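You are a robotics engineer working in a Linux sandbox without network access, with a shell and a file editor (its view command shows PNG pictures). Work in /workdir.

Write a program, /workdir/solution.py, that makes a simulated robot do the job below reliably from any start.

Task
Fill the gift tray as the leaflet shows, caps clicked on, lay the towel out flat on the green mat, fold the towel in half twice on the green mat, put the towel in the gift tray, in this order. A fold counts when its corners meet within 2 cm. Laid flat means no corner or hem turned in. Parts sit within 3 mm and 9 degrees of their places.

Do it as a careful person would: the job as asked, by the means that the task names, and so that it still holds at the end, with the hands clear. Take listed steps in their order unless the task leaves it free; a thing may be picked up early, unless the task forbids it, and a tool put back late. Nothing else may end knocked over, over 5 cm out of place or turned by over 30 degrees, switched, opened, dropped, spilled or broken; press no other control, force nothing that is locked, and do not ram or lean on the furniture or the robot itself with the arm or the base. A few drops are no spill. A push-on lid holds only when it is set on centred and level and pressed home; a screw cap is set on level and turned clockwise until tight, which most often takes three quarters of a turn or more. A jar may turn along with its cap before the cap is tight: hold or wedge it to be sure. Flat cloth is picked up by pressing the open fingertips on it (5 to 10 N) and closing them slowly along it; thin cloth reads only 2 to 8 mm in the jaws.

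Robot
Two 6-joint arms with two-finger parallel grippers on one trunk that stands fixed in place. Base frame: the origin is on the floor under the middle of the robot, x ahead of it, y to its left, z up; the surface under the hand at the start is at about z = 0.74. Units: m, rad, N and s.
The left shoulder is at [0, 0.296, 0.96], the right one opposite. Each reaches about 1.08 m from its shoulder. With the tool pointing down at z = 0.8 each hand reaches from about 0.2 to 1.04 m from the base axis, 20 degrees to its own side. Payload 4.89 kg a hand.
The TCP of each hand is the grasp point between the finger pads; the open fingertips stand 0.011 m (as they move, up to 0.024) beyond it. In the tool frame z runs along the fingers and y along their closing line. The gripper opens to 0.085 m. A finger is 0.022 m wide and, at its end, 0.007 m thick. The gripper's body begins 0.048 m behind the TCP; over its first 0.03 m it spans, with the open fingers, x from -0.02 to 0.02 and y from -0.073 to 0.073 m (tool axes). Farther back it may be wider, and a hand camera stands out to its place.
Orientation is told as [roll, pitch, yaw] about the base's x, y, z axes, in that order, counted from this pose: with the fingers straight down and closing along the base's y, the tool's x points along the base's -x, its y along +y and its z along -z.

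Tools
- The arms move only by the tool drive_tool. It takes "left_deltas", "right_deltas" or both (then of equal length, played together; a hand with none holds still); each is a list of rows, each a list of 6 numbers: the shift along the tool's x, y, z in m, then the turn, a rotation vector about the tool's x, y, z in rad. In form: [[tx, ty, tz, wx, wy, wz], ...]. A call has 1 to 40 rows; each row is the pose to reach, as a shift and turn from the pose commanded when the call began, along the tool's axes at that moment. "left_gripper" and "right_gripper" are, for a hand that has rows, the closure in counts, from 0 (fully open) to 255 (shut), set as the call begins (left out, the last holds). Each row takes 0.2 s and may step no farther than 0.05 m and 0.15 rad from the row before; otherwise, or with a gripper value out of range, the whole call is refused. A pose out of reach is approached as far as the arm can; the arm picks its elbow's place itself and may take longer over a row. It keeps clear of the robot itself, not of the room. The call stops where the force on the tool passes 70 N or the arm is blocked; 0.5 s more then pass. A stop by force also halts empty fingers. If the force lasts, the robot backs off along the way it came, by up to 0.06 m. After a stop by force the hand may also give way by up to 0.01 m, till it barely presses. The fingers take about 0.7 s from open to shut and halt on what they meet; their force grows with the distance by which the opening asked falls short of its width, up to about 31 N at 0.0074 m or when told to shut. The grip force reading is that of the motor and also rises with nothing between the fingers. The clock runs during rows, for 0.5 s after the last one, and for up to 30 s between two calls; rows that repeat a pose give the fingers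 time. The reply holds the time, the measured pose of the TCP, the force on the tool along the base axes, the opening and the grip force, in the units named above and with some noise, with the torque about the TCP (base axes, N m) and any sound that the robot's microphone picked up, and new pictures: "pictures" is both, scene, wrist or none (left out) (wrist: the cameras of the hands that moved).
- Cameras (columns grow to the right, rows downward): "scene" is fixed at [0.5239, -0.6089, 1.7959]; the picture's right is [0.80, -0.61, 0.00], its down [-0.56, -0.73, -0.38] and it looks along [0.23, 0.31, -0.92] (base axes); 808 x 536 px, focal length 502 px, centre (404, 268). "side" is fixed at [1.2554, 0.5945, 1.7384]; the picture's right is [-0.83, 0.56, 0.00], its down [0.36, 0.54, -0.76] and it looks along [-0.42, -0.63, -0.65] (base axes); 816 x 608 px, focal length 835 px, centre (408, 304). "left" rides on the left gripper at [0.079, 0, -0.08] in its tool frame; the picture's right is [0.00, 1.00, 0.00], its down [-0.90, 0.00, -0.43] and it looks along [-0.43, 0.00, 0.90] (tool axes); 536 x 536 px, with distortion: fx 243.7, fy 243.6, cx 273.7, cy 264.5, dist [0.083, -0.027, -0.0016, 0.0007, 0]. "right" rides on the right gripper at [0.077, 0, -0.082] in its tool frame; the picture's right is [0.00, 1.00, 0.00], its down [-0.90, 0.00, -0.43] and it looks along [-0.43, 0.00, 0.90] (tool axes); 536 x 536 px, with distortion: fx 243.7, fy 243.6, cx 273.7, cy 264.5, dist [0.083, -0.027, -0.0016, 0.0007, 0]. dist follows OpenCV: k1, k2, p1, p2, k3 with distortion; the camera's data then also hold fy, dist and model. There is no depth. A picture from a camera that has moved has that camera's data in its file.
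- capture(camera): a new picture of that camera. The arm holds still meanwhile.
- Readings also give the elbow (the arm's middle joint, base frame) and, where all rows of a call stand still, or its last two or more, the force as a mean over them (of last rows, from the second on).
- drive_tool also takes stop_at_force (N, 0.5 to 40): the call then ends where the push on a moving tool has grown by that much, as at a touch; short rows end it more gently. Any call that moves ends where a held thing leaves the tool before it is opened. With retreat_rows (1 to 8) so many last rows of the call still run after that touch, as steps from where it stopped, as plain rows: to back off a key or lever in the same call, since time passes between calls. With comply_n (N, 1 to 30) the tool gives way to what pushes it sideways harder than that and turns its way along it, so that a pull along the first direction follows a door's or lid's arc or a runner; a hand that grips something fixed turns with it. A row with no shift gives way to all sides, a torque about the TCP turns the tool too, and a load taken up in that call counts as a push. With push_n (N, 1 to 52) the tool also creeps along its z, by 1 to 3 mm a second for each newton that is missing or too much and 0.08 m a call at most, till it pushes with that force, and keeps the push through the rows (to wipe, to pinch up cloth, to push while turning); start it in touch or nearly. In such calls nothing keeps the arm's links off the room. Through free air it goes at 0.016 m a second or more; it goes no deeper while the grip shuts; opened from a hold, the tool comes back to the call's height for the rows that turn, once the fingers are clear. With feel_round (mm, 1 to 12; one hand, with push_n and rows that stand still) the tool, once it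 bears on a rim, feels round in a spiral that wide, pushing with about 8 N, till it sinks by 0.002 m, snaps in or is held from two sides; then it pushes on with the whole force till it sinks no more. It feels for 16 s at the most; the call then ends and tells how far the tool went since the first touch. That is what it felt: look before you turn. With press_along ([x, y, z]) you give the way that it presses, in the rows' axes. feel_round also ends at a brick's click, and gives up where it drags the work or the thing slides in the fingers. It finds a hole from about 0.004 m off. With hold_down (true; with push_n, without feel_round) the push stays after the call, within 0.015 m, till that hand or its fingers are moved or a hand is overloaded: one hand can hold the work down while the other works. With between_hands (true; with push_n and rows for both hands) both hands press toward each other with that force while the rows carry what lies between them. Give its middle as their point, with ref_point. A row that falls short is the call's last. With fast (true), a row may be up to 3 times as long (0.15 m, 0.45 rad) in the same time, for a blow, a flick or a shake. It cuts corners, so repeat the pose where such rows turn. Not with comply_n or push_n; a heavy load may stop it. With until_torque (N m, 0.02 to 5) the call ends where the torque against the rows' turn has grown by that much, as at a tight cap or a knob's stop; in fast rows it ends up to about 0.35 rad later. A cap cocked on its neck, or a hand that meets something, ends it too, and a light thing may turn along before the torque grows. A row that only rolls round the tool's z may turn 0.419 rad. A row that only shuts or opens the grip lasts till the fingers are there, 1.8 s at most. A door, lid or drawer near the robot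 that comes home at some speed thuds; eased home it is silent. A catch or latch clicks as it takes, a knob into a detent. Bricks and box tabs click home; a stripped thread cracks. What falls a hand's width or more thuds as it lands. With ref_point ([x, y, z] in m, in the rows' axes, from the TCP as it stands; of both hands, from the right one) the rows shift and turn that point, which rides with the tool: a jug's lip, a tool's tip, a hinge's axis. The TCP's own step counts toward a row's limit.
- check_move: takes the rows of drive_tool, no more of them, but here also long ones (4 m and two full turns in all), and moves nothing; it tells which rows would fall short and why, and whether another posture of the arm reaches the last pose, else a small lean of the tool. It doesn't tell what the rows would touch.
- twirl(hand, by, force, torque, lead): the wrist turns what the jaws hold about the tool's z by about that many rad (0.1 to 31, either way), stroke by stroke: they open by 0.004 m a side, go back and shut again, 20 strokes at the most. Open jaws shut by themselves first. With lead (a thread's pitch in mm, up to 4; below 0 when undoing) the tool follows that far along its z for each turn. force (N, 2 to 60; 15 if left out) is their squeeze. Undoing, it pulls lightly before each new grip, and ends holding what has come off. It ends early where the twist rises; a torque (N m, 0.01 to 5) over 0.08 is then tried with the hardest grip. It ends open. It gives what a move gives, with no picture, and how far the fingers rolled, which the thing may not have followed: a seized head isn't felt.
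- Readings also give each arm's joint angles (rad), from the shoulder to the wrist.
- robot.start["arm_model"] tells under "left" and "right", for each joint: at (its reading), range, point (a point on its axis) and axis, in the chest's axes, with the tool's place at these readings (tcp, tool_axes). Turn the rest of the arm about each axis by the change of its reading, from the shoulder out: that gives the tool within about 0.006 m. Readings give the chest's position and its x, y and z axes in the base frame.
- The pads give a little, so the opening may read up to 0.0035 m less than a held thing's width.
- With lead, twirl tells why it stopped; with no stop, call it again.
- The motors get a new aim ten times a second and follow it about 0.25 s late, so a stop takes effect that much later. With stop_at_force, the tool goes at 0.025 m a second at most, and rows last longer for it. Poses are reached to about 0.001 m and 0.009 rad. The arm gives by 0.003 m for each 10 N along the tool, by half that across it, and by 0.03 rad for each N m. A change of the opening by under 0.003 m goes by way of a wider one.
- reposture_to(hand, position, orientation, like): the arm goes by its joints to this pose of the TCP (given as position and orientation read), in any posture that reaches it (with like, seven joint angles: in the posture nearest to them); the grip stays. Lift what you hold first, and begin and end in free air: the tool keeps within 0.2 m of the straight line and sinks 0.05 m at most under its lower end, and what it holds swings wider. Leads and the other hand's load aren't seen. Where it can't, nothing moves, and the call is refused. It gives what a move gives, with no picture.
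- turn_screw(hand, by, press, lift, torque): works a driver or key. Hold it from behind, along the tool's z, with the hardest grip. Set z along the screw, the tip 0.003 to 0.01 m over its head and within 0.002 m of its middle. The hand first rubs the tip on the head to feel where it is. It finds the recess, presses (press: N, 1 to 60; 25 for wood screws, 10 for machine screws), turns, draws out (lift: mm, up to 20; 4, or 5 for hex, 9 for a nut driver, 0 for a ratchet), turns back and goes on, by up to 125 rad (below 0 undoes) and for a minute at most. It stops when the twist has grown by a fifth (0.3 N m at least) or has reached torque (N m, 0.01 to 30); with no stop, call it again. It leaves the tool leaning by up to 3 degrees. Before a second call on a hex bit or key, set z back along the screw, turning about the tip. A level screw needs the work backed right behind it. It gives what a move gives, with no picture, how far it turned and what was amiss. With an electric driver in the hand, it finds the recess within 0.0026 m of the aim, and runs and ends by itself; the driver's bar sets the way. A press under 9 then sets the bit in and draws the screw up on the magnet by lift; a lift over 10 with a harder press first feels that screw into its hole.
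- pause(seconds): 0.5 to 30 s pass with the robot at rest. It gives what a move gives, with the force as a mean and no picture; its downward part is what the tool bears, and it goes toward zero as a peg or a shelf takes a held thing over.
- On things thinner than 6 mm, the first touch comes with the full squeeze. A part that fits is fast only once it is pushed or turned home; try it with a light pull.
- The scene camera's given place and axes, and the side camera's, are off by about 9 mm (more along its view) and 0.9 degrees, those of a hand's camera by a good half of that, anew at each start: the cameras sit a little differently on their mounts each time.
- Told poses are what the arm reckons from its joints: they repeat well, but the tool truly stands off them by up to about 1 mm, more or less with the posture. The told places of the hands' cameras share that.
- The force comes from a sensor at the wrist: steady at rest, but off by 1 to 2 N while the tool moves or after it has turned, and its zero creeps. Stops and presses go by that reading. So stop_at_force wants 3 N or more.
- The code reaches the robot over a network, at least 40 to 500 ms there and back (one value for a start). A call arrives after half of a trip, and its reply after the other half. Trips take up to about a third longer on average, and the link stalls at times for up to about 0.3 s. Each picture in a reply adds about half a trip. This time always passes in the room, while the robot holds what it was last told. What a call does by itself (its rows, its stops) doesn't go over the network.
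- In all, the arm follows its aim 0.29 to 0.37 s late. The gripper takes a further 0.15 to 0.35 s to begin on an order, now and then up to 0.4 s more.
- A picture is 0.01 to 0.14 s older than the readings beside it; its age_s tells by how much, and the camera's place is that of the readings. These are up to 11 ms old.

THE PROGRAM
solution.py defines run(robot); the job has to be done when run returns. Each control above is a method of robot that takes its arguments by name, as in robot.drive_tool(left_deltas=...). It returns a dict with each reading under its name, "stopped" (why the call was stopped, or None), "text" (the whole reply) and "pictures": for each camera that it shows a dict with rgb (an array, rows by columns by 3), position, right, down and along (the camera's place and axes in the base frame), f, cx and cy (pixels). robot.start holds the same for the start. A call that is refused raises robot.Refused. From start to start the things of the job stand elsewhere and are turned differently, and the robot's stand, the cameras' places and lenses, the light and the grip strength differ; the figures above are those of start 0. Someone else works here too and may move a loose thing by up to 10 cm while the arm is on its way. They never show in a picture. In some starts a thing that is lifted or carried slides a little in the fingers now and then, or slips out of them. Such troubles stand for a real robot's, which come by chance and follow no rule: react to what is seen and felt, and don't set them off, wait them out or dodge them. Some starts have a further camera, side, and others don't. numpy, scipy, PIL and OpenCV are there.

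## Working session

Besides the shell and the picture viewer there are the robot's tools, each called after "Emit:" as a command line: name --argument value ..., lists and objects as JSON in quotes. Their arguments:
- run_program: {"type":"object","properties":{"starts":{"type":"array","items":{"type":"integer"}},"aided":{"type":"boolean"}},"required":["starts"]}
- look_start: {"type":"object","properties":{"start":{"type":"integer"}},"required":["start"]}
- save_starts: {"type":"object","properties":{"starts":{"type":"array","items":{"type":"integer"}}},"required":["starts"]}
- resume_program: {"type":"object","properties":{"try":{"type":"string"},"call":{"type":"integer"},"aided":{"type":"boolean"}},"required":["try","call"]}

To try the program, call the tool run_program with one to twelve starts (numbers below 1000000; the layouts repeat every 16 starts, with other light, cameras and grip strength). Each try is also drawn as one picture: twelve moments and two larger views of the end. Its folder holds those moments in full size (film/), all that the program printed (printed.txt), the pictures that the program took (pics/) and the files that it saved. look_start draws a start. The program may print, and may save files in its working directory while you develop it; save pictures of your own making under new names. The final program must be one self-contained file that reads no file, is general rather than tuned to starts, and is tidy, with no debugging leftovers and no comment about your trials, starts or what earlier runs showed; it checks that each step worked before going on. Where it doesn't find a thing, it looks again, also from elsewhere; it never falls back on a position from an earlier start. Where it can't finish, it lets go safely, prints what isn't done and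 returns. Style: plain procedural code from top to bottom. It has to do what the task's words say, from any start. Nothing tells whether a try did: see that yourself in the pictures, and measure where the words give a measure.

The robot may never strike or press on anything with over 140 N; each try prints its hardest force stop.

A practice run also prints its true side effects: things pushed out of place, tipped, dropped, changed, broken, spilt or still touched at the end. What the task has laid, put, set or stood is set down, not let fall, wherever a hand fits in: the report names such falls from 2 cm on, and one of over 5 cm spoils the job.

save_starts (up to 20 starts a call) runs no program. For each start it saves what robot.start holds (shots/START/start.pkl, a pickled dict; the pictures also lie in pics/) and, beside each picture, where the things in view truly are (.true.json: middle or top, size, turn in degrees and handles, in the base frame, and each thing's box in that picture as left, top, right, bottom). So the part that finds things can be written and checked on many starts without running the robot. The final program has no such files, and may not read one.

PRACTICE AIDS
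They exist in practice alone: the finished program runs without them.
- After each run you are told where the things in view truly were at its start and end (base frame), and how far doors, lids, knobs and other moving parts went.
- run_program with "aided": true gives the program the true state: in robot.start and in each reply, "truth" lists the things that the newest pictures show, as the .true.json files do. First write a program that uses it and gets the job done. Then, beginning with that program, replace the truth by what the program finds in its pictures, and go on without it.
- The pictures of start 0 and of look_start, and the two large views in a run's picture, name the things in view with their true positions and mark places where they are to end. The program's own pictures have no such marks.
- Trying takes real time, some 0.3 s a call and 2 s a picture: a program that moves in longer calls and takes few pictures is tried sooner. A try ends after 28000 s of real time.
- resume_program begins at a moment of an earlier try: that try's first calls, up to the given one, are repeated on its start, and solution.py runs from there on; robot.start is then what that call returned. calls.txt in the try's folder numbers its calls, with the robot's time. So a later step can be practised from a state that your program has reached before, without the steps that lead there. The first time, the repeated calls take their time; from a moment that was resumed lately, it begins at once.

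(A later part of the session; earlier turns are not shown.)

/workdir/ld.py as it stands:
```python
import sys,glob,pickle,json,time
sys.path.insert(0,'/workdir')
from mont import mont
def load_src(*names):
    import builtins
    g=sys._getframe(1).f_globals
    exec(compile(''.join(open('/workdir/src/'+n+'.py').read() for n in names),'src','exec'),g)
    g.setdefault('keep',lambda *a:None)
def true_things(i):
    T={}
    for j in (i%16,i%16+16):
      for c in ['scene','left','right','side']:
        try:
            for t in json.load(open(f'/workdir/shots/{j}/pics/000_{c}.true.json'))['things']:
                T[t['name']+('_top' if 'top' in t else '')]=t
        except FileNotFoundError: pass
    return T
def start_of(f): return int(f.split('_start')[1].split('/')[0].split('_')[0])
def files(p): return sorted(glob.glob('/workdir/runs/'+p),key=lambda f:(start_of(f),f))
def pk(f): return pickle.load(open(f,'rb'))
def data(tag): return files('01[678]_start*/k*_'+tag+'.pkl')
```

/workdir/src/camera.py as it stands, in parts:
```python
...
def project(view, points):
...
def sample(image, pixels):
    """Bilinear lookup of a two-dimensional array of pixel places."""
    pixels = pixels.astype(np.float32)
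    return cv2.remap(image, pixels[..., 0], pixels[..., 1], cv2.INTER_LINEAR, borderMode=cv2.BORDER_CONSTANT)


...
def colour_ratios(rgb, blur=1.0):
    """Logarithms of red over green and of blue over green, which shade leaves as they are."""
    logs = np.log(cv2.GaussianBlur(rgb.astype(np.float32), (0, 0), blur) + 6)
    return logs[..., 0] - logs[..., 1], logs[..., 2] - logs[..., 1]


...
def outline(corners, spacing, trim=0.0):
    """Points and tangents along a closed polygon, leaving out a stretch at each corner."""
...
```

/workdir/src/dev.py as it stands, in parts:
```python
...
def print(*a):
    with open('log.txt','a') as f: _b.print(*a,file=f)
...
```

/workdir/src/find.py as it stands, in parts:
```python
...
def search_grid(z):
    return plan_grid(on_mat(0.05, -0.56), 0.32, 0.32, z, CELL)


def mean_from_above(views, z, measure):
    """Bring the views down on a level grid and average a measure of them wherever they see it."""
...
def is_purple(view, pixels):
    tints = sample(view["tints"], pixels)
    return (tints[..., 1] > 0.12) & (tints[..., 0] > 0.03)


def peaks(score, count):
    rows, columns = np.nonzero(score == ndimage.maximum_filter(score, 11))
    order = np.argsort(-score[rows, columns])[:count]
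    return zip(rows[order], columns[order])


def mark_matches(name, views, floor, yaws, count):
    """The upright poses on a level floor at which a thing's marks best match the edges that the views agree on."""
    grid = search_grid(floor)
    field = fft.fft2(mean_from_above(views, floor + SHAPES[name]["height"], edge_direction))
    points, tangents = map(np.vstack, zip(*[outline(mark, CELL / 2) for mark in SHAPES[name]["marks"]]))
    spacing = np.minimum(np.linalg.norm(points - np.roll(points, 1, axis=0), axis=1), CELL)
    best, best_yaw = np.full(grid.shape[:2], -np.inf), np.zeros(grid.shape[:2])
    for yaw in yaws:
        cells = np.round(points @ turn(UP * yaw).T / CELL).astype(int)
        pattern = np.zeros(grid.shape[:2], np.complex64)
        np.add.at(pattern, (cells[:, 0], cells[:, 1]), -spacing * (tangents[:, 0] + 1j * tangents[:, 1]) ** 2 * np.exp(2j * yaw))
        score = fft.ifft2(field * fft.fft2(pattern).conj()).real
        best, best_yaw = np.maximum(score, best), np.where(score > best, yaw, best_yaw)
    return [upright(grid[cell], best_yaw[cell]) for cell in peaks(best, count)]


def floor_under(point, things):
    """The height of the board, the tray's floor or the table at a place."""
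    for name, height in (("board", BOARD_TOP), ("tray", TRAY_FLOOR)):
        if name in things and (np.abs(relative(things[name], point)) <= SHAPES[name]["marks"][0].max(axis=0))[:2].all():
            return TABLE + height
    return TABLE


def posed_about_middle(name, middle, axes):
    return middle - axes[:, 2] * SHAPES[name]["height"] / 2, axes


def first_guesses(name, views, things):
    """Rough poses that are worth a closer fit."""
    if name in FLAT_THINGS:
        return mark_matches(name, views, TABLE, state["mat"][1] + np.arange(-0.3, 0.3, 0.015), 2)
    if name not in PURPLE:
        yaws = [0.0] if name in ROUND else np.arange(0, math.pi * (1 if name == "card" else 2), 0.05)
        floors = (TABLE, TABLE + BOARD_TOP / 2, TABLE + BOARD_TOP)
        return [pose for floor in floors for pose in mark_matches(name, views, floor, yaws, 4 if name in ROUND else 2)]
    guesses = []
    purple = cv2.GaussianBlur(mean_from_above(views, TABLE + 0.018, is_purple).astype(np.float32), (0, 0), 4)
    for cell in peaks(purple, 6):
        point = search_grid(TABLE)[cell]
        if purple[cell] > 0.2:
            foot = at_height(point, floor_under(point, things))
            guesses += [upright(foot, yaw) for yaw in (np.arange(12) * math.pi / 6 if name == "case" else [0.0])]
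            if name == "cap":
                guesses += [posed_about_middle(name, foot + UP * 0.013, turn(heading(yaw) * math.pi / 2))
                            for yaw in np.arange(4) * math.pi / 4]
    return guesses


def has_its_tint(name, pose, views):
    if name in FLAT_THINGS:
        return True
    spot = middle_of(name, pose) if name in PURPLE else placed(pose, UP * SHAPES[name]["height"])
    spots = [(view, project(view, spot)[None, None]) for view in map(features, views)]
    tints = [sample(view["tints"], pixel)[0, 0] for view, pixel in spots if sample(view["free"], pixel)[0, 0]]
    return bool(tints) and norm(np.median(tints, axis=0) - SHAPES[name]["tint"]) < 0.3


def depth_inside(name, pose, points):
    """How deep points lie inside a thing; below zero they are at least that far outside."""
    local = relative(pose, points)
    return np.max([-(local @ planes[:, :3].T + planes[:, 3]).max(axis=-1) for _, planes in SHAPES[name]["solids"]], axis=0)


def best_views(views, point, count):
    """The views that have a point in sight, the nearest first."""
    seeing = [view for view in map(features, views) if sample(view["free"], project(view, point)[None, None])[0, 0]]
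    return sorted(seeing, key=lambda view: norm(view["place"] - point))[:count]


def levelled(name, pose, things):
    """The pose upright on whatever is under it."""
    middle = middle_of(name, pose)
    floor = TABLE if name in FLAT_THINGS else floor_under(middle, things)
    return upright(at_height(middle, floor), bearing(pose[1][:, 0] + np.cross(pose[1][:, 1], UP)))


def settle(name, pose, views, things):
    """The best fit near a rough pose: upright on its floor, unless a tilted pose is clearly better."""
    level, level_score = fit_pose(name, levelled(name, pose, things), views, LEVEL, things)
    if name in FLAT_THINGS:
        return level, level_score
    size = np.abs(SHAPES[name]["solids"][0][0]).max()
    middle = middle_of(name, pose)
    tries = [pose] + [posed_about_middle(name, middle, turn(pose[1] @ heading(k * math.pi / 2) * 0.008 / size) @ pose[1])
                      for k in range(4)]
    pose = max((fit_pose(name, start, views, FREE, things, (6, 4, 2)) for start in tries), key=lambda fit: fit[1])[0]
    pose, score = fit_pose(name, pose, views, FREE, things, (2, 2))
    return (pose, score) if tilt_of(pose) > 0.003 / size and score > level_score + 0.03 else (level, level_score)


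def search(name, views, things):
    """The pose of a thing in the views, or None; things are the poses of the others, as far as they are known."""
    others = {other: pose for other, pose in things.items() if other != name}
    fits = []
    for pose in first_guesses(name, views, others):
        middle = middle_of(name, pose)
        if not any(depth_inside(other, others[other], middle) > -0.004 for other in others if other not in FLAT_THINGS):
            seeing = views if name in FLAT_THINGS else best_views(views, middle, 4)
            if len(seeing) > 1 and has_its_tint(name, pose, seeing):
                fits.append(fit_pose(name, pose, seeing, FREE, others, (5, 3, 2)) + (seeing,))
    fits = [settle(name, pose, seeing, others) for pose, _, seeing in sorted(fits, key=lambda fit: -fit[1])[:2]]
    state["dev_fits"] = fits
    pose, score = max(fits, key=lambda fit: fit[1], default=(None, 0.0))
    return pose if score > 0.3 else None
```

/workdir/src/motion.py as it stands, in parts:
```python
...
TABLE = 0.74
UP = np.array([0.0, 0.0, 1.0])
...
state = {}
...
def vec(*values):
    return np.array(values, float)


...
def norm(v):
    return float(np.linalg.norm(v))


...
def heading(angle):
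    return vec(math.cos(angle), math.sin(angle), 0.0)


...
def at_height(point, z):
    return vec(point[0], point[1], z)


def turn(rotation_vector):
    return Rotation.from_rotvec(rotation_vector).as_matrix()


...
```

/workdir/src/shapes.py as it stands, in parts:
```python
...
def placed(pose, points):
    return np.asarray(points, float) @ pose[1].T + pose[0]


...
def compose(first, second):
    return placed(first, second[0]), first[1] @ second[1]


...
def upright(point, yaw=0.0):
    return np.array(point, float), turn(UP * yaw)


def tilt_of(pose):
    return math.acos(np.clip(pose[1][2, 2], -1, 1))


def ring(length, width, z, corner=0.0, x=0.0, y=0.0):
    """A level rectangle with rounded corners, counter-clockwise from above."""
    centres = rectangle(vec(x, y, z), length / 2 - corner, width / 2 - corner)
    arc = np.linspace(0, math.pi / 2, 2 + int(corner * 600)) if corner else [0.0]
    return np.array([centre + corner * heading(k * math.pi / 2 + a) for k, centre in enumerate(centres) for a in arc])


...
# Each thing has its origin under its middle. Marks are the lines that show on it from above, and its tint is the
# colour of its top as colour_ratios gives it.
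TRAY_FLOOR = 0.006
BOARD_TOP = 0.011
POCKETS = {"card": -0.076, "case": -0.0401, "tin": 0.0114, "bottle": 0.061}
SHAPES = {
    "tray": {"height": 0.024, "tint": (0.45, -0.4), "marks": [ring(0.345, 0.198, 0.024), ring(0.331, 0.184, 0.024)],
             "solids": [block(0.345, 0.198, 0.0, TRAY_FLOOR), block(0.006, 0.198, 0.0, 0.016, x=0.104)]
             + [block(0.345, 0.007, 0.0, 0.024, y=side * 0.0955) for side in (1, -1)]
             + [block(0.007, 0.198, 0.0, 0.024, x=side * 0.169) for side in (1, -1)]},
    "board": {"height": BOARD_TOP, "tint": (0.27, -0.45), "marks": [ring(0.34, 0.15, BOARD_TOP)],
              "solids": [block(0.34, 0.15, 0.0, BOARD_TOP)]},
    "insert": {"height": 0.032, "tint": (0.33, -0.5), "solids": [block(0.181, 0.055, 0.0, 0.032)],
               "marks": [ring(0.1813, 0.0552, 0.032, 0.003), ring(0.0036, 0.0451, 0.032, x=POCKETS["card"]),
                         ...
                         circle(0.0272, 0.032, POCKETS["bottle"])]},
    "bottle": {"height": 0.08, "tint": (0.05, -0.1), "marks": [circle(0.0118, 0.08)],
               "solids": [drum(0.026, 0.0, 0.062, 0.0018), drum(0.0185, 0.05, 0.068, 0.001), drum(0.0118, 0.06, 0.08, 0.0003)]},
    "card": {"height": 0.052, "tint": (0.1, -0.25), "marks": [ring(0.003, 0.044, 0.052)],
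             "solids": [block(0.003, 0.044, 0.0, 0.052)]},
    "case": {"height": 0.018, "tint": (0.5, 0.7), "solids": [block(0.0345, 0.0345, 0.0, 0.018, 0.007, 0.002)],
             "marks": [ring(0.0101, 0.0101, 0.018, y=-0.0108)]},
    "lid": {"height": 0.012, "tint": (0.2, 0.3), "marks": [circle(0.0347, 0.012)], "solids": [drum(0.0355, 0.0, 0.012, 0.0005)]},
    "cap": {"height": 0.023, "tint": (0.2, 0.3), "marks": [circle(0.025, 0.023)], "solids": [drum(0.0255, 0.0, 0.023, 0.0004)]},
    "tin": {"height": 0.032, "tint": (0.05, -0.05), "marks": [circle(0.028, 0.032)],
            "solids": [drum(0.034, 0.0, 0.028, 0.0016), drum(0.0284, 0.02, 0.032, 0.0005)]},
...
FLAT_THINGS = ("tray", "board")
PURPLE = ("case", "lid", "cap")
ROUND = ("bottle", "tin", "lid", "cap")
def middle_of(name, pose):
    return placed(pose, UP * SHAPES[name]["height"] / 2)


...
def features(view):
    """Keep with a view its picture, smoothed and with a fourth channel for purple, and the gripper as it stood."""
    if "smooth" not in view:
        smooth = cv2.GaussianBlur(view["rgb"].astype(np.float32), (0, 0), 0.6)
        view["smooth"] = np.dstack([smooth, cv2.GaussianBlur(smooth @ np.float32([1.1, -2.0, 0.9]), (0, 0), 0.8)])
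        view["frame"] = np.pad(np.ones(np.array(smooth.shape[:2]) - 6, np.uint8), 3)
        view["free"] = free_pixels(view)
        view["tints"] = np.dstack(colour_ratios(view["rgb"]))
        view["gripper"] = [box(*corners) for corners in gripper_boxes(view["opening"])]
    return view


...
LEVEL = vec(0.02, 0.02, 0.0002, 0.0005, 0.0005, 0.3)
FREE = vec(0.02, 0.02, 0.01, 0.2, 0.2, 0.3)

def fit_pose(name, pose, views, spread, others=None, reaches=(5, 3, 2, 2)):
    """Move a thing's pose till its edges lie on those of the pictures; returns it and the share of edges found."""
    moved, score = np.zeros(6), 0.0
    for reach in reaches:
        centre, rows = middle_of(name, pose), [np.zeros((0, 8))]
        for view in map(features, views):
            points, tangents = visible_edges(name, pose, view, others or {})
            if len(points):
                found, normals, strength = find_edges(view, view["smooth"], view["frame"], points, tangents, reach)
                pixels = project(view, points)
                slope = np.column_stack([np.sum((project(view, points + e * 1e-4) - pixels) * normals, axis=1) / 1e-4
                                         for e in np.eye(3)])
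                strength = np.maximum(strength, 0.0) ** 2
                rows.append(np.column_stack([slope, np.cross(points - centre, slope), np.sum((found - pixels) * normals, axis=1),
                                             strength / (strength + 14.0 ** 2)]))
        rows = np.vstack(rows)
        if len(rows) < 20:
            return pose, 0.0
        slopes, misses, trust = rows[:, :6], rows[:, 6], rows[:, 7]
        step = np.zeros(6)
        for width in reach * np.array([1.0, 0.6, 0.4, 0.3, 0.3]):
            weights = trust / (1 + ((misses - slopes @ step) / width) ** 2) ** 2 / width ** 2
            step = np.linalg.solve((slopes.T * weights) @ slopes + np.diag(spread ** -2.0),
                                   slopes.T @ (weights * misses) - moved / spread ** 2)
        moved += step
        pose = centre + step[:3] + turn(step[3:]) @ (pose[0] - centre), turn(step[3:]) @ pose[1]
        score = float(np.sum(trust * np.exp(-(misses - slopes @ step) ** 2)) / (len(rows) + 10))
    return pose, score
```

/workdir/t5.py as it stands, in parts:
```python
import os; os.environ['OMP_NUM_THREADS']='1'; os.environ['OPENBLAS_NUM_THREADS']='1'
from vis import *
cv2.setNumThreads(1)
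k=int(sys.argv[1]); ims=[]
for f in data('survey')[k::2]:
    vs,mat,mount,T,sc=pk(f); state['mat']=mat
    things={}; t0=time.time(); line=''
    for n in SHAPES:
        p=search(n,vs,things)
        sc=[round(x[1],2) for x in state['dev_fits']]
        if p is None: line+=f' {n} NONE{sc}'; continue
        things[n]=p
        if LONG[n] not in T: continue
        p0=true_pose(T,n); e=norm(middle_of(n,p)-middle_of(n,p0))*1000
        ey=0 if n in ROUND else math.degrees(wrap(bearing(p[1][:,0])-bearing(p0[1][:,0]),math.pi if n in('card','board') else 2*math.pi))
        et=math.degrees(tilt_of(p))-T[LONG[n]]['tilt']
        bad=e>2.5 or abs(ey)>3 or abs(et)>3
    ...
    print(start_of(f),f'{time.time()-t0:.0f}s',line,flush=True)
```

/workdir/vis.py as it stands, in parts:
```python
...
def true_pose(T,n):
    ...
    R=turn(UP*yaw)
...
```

View /workdir/v/a.png

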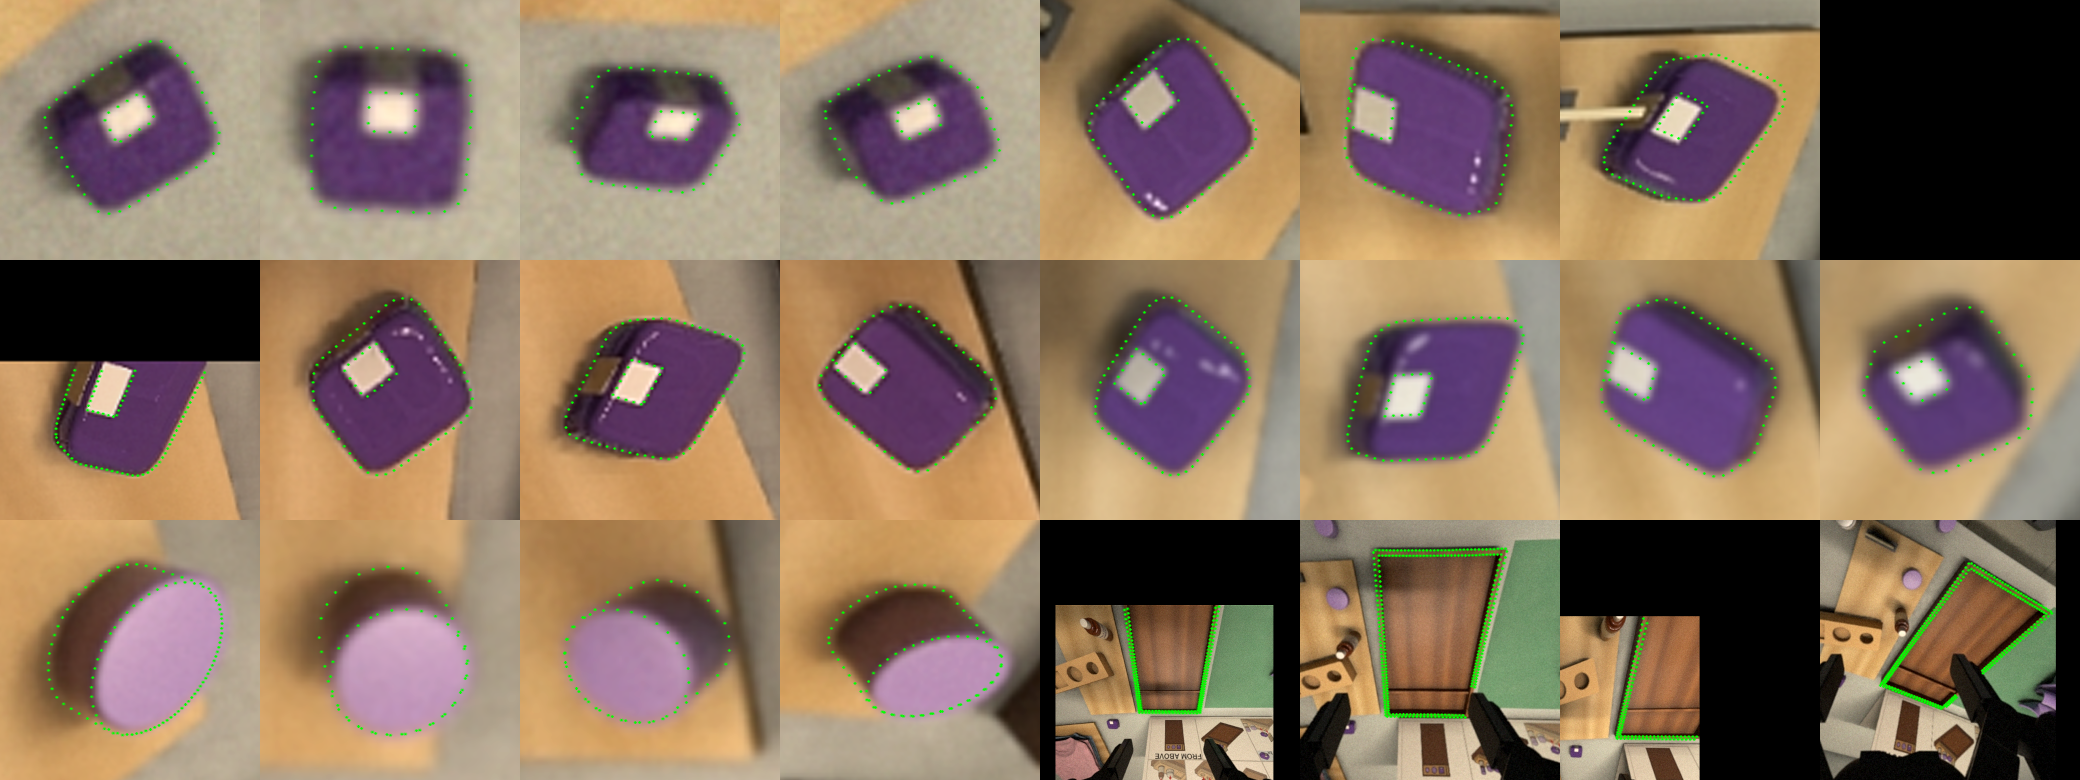

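```bash
cd /workdir && python - <<'EOF'
s=open('src/shapes.py').read()
s=s.replace('''        view["tints"] = np.dstack(colour_ratios(view["rgb"]))
''','''        tints = np.dstack(colour_ratios(view["rgb"]))
        grey = (np.linalg.norm(tints, axis=2) < 0.25) & (smooth[..., 1] > 50) & (view["free"] > 0)
        view["tints"] = tints - (np.median(tints[grey], axis=0) if grey.any() else 0.0)
''')
s=s.replace('"tint": (0.45, -0.4), ','').replace('"tint": (0.27, -0.45), ','').replace('(0.33, -0.5)','(0.29, -0.42)').replace('"tint": (0.05, -0.1)','"tint": (0.0, 0.0)').replace('(0.1, -0.25)','(0.05, -0.15)').replace('"tint": (0.5, 0.7)','"tint": (0.42, 0.72)').replace('(0.2, 0.3)','(0.17, 0.36)').replace('(0.05, -0.05)','(0.0, 0.0)')
s=s.replace("colour of its top as colour_ratios gives it.","colour of its top, as colour_ratios gives it, against the grey of the table.")
s=s.replace("reaches=(5, 3, 2, 2)","reaches=(3, 2, 2)")
s=s.replace("POCKETS =","CARD_HOLDER = vec(-0.148, -0.035, BOARD_TOP)\nPOCKETS =")
open('src/shapes.py','w').write(s)
s=open('src/find.py').read()
s=s.replace("return (tints[..., 1] > 0.12) & (tints[..., 0] > 0.03)","return (tints[..., 1] > 0.14) & (tints[..., 0] > 0.04)")
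a=s.index("def has_its_tint"); b=s.index("def depth_inside")
s=s[:a]+'''def half_sizes(name):
    return SHAPES[name]["solids"][0][0].max(axis=0)[:2]


def has_its_tint(name, pose, views):
    """Whether the top of a part, or the side of one that lies, shows the part's colour."""
    half = half_sizes(name) if name in PURPLE else SHAPES[name]["marks"][0].max(axis=0)[:2]
    spots = placed(pose, outline(ring(*half, SHAPES[name]["height"] * (1.0 if tilt_of(pose) < 1 else 0.5)), half.max() / 3)[0])
    pixels = [(view, project(view, spots)[None]) for view in map(features, views)]
    tints = np.vstack([sample(view["tints"], p)[sample(view["free"], p) > 0] for view, p in pixels])
    state["dev_tint"] = np.median(tints, axis=0)
    return len(tints) > 0 and norm(np.median(tints, axis=0) - SHAPES[name]["tint"]) < 0.25


'''+s[b:]
s=s.replace('''    size = np.abs(SHAPES[name]["solids"][0][0]).max()
''','''    size = half_sizes(name).max()
''')
s=s.replace('''    if name not in PURPLE:
        yaws = [0.0] if name in ROUND else np.arange(0, math.pi * (1 if name == "card" else 2), 0.05)
        floors = (TABLE, TABLE + BOARD_TOP / 2, TABLE + BOARD_TOP)
        return [pose for floor in floors for pose in mark_matches(name, views, floor, yaws, 4 if name in ROUND else 2)]
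    guesses = []
''','''    guesses = [compose(things["board"], upright(CARD_HOLDER))] if name == "card" and "board" in things else []
    if name not in PURPLE:
        yaws = [0.0] if name in ROUND else np.arange(0, math.pi * (1 if name == "card" else 2), 0.05)
        for floor in (TABLE, TABLE + BOARD_TOP / 2, TABLE + BOARD_TOP):
            guesses += mark_matches(name, views, floor, yaws, 4 if name in ROUND else 2)
        return guesses
''')
s=s.replace('''            if len(seeing) > 1 and has_its_tint(name, pose, seeing):
                fits.append(fit_pose(name, pose, seeing, FREE, others, (5, 3, 2)) + (seeing,))''','''            if len(seeing) > 1 and (name in FLAT_THINGS or has_its_tint(name, pose, seeing)):
                fits.append(fit_pose(name, pose, seeing, FREE, others, (5, 3, 2) if name in PURPLE else (2, 2)) + (seeing,))''')
open('src/find.py','w').write(s)
EOF
cat > t6.py <<'EOF'
from vis import *
R={}
for f in data('survey'):
    vs,mat,mount,T,sc=pk(f); state['mat']=mat
    for n in list(SHAPES)[2:]:
        p0=true_pose(T,n); has_its_tint(n,p0,best_views(vs,middle_of(n,p0),4)); R.setdefault(n,[]).append(state['dev_tint'])
for n in R: print(n,np.min(R[n],0).round(2),np.median(R[n],0).round(2),np.max(R[n],0).round(2))
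EOF
python t6.py;(python t5.py 0 > v/t1.txt 2>&1 & python t5.py 1 > v/t2.txt 2>&1; wait); cat v/t1.txt v/t2.txt
```

```text
insert [ 0.17 -0.32] [ 0.22 -0.31] [ 0.24 -0.28]
bottle [-0.01 -0.01] [0.03 0.01] [0.03 0.02]
card [ 0.05 -0.14] [ 0.06 -0.12] [ 0.07 -0.1 ]
case [0.32 0.62] [0.4  0.72] [0.42 0.74]
lid [0.14 0.3 ] [0.16 0.34] [0.19 0.39]
cap [0.15 0.31] [0.18 0.38] [0.19 0.41]
tin [-0.04  0.03] [0.01 0.04] [0.02 0.11]
0 7s  tray 0.64!(e7.1 y0 t0 [0.64, 0.53]) board 0.53 insert 0.71 bottle 0.56 card 0.66 case 0.71 lid 0.48 cap 0.61 tin 0.42
2 7s  tray 0.76 board 0.56 insert 0.7 bottle 0.6 card 0.69 case 0.7 lid 0.61 cap 0.58 tin 0.58
4 7s  tray 0.71 board 0.72 insert 0.69 bottle 0.64 card 0.68 case 0.65 lid 0.58 cap 0.52!(e1.1 y0 t3 [0.52, 0.39]) tin 0.52
6 7s  tray 0.76 board 0.51 insert 0.74 bottle 0.52 card 0.74 case 0.62 lid 0.63 cap 0.8 tin 0.52
24 7s  tray 0.77 board 0.45!(e2.6 y-0 t0 [0.45, 0.32]) insert 0.8 bottle 0.61 card 0.63 case 0.76 lid 0.55 cap 0.62 tin 0.58
26 7s  tray 0.76 board 0.66 insert 0.8 bottle 0.63 card 0.7 case 0.73 lid 0.64 cap 0.65 tin 0.49
28 7s  tray 0.73 board 0.48 insert 0.7 bottle 0.7 card 0.57 case 0.76 lid 0.63 cap 0.55 tin 0.44
30 6s  tray 0.69 board 0.53 insert 0.6 bottle 0.54 card 0.71 case 0.41!(e11.1 y177 t36 [0.38, 0.41]) lid 0.67 cap 0.62 tin 0.6
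1 7s  tray 0.74 board 0.47 insert 0.77 bottle 0.54 card 0.66 case 0.76 lid 0.64 cap 0.67 tin 0.55
3 7s  tray 0.79 board 0.47 insert 0.73 bottle 0.61 card 0.71 case 0.77 lid 0.7 cap 0.66 tin 0.59
5 7s  tray 0.76 board 0.54 insert 0.75 bottle 0.64 card 0.67 case 0.78 lid 0.59 cap 0.68 tin 0.51
7 7s  tray 0.75 board 0.59 insert 0.77 bottle 0.53 card 0.68 case 0.73 lid 0.54 cap 0.3!(e5.4 y0 t89 [0.3, 0.12]) tin 0.45
25 7s  tray 0.73 board 0.61 insert 0.72 bottle 0.59 card 0.66 case 0.75 lid 0.52 cap 0.58 tin 0.46
27 7s  tray 0.75 board 0.6 insert 0.79 bottle 0.69 card 0.69 case 0.44!(e5.1 y178 t39 [0.27, 0.44]) lid 0.67 cap 0.76 tin 0.56
29 7s  tray 0.78 board 0.53 insert 0.83 bottle 0.62 card 0.66 case 0.47!(e0.9 y88 t0 [0.47, 0.33]) lid 0.47 cap 0.58 tin 0.47!(e5.6 y0 t22 [0.46, 0.47])
31 6s  tray 0.79 board 0.52 insert 0.76 bottle 0.56 card 0.69 case 0.66 lid 0.62 cap 0.66 tin NONE[0.28, 0.26]
```

```bash
cd /workdir && python - <<'EOF'
s=open('src/shapes.py').read()
s=s.replace('(0.29, -0.42)','(0.21, -0.3)').replace('(0.05, -0.15)','(0.06, -0.12)').replace('"tint": (0.42, 0.72)','"tint": (0.38, 0.69)').replace('"tin": {"height": 0.032, "tint": (0.0, 0.0)','"tin": {"height": 0.032, "tint": (0.0, 0.05)')
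s=s.replace('''"marks": [ring(0.0101, 0.0101, 0.018, y=-0.0108)]}''','''"marks": [ring(0.0335, 0.0335, 0.0172, 0.0065), ring(0.0101, 0.0101, 0.018, y=-0.0108)]}''')
open('src/shapes.py','w').write(s)
s=open('src/find.py').read()
a=s.index("def first_guesses"); b=s.index("def half_sizes")
s=s[:a]+'''def first_guesses(name, views, things):
    """Rough poses that are worth a closer fit."""
    if name in FLAT_THINGS:
        point, axes = mark_matches(name, views, TABLE, state["mat"][1] + np.arange(-0.3, 0.3, 0.015), 1)[0]
        return [(point + vec(x, y, 0), axes) for x in (-0.006, 0, 0.006) for y in (-0.006, 0, 0.006)]
    guesses = [compose(things["board"], upright(CARD_HOLDER))] if name == "card" and "board" in things else []
    yaws = [0.0] if name in ROUND else np.arange(0, 2 * math.pi, 0.005 / half_sizes(name).max())
    for floor in (TABLE, TABLE + BOARD_TOP / 2, TABLE + BOARD_TOP):
        guesses += mark_matches(name, views, floor, yaws, 2 if name == "insert" else 8)
    if name in PURPLE:
        purple = cv2.GaussianBlur(mean_from_above(views, TABLE + 0.018, is_purple).astype(np.float32), (0, 0), 4)
        for point in [search_grid(TABLE)[cell] for cell in peaks(purple, 6) if purple[cell] > 0.2]:
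            foot = at_height(point, floor_under(point, things))
            guesses += [upright(foot, yaw) for yaw in ([0.0] if name in ROUND else np.arange(12) * math.pi / 6)]
            if name == "cap":
                guesses += [posed_about_middle(name, foot + UP * 0.013, turn(heading(yaw) * math.pi / 2))
                            for yaw in np.arange(4) * math.pi / 4]
    return guesses


'''+s[b:]
s=s.replace('''SHAPES[name]["tint"]) < 0.25''','''SHAPES[name]["tint"]) < 0.17''')
a=s.index("def settle")
s=s[:a]+'''def corners_of(name, pose):
    return placed(pose, np.vstack([corners for corners, _ in SHAPES[name]["solids"]]))


def could_rest(name, pose, things):
    """Whether a tilted part lies on its side or leans on another thing."""
    corners = corners_of(name, pose)
    lowest = corners[np.argmin(corners[:, 2])]
    rim = placed(pose, outline(ring(*2 * half_sizes(name), 0.0, 0.99 * half_sizes(name)[0] * (name in ROUND)), 0.002)[0])
    raised = rim[rim[:, 2] > lowest[2] + 0.004]
    leans = len(raised) and any(depth_inside(other, things[other], raised).max() > -0.004 for other in things)
    return abs(lowest[2] - floor_under(lowest, things)) < 0.005 and (leans or tilt_of(pose) > 1.4)


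def settle(name, pose, views, things):
    """The best fit near a rough pose: upright on its floor, unless a tilted pose is clearly better."""
    level = fit_pose(name, levelled(name, pose, things), views, LEVEL, things)
    if name in FLAT_THINGS:
        return level
    size, middle = half_sizes(name).max(), middle_of(name, pose)
    starts = [pose] + [posed_about_middle(name, middle, turn(pose[1] @ heading(k * math.pi / 2) * 0.008 / size) @ pose[1])
                       for k in range(4)]
    fits = [fit_pose(name, start, views, FREE, things, (6, 4, 2, 2)) for start in starts]
    fits = [(pose, score) for pose, score in fits
            if tilt_of(pose) > 0.003 / size and score > level[1] + 0.04 and could_rest(name, pose, things)]
    return max(fits, key=lambda fit: fit[1], default=level)


def search(name, views, things):
    """The pose of a thing in the views, or None; things are the poses of the others, as far as they are known."""
    others = {other: pose for other, pose in things.items() if other != name}
    fits = []
    for pose in first_guesses(name, views, others):
        middle = middle_of(name, pose)
        if not any(depth_inside(other, others[other], middle) > -0.004 for other in others if other not in FLAT_THINGS):
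            seeing = best_views(views, middle, 4)
            if len(seeing) > 1 and (name in FLAT_THINGS or has_its_tint(name, pose, seeing)):
                spread = FREE if tilt_of(pose) > 0.1 or name == "insert" else LEVEL
                fits.append(fit_pose(name, pose, seeing, spread, others, (5, 3, 2) if name in PURPLE else (2, 2)) + (seeing,))
    fits = [settle(name, pose, seeing, others) for pose, _, seeing in sorted(fits, key=lambda fit: -fit[1])[:3]]
    state["dev_fits"] = fits
    pose, score = max(fits, key=lambda fit: fit[1], default=(None, 0.0))
    return pose if score > 0.3 else None
'''
s=s.replace('''    field = fft.fft2(mean_from_above(views, floor + SHAPES[name]["height"], edge_direction))''','''    field = fft.fft2(mean_from_above(views, floor + SHAPES[name]["height"], edge_direction))''')
open('src/find.py','w').write(s)
EOF
(python t5.py 0 > v/t1.txt 2>&1 & python t5.py 1 > v/t2.txt 2>&1; wait); cat v/t1.txt v/t2.txt
```

```text
0 10s  tray 0.73 board 0.44 insert 0.71 bottle 0.56 card 0.66 case 0.68 lid 0.48 cap 0.61 tin 0.42
2 10s  tray 0.81 board 0.5 insert 0.7 bottle 0.61 card 0.7 case 0.67 lid 0.61 cap 0.58 tin 0.57
4 10s  tray 0.75 board 0.73 insert 0.69 bottle 0.64 card 0.68 case 0.66 lid 0.58 cap 0.52!(e1.1 y0 t3 [0.52, 0.24, 0.24]) tin 0.52
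6 10s  tray 0.8 board 0.42 insert 0.74 bottle 0.52 card 0.74 case 0.61 lid 0.64 cap 0.8 tin 0.52
24 10s  tray 0.82 board 0.4!(e3.1 y-1 t0 [0.4, 0.32, 0.31]) insert 0.8 bottle 0.61 card 0.65 case 0.75!(e2.5 y1 t0 [0.75, 0.74, 0.67]) lid 0.55 cap 0.62 tin 0.58
26 10s  tray 0.79 board 0.6 insert 0.8 bottle 0.63 card 0.7 case 0.69 lid 0.65 cap 0.65 tin 0.49
28 10s  tray 0.74 board 0.44 insert 0.7 bottle 0.7 card 0.57 case 0.69 lid 0.64 cap 0.55 tin 0.44
30 9s  tray 0.74 board 0.49 insert 0.6 bottle 0.54 card 0.71 case 0.64 lid 0.66 cap 0.63 tin 0.6
1 10s  tray 0.75 board 0.42 insert 0.77 bottle 0.54 card 0.65 case 0.73 lid 0.64 cap 0.67 tin 0.56
3 11s  tray 0.82 board 0.45 insert 0.73 bottle 0.61 card 0.71 case 0.75 lid 0.7 cap 0.66 tin 0.59
5 11s  tray 0.8 board 0.58 insert 0.75 bottle 0.64 card 0.67 case 0.76 lid 0.58 cap 0.7 tin 0.51
7 11s  tray 0.8 board 0.6 insert 0.77 bottle 0.52 card 0.68 case 0.67 lid 0.56 cap 0.79 tin 0.45
25 10s  tray 0.75 board 0.55 insert 0.72 bottle 0.59 card 0.66 case 0.73 lid 0.52 cap 0.59 tin 0.46
27 10s  tray 0.8 board 0.55 insert 0.79 bottle 0.69 card 0.7 case 0.7 lid 0.68 cap 0.75 tin 0.56
29 10s  tray 0.8 board 0.48 insert 0.84 bottle 0.63 card 0.66 case 0.61 lid 0.49 cap 0.58 tin 0.45
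31 10s  tray 0.79 board 0.45 insert 0.76 bottle 0.56 card 0.7 case 0.66 lid 0.62 cap 0.7 tin 0.3!(e483.8 y0 t0 [0.3, 0.19, 0.18])
```

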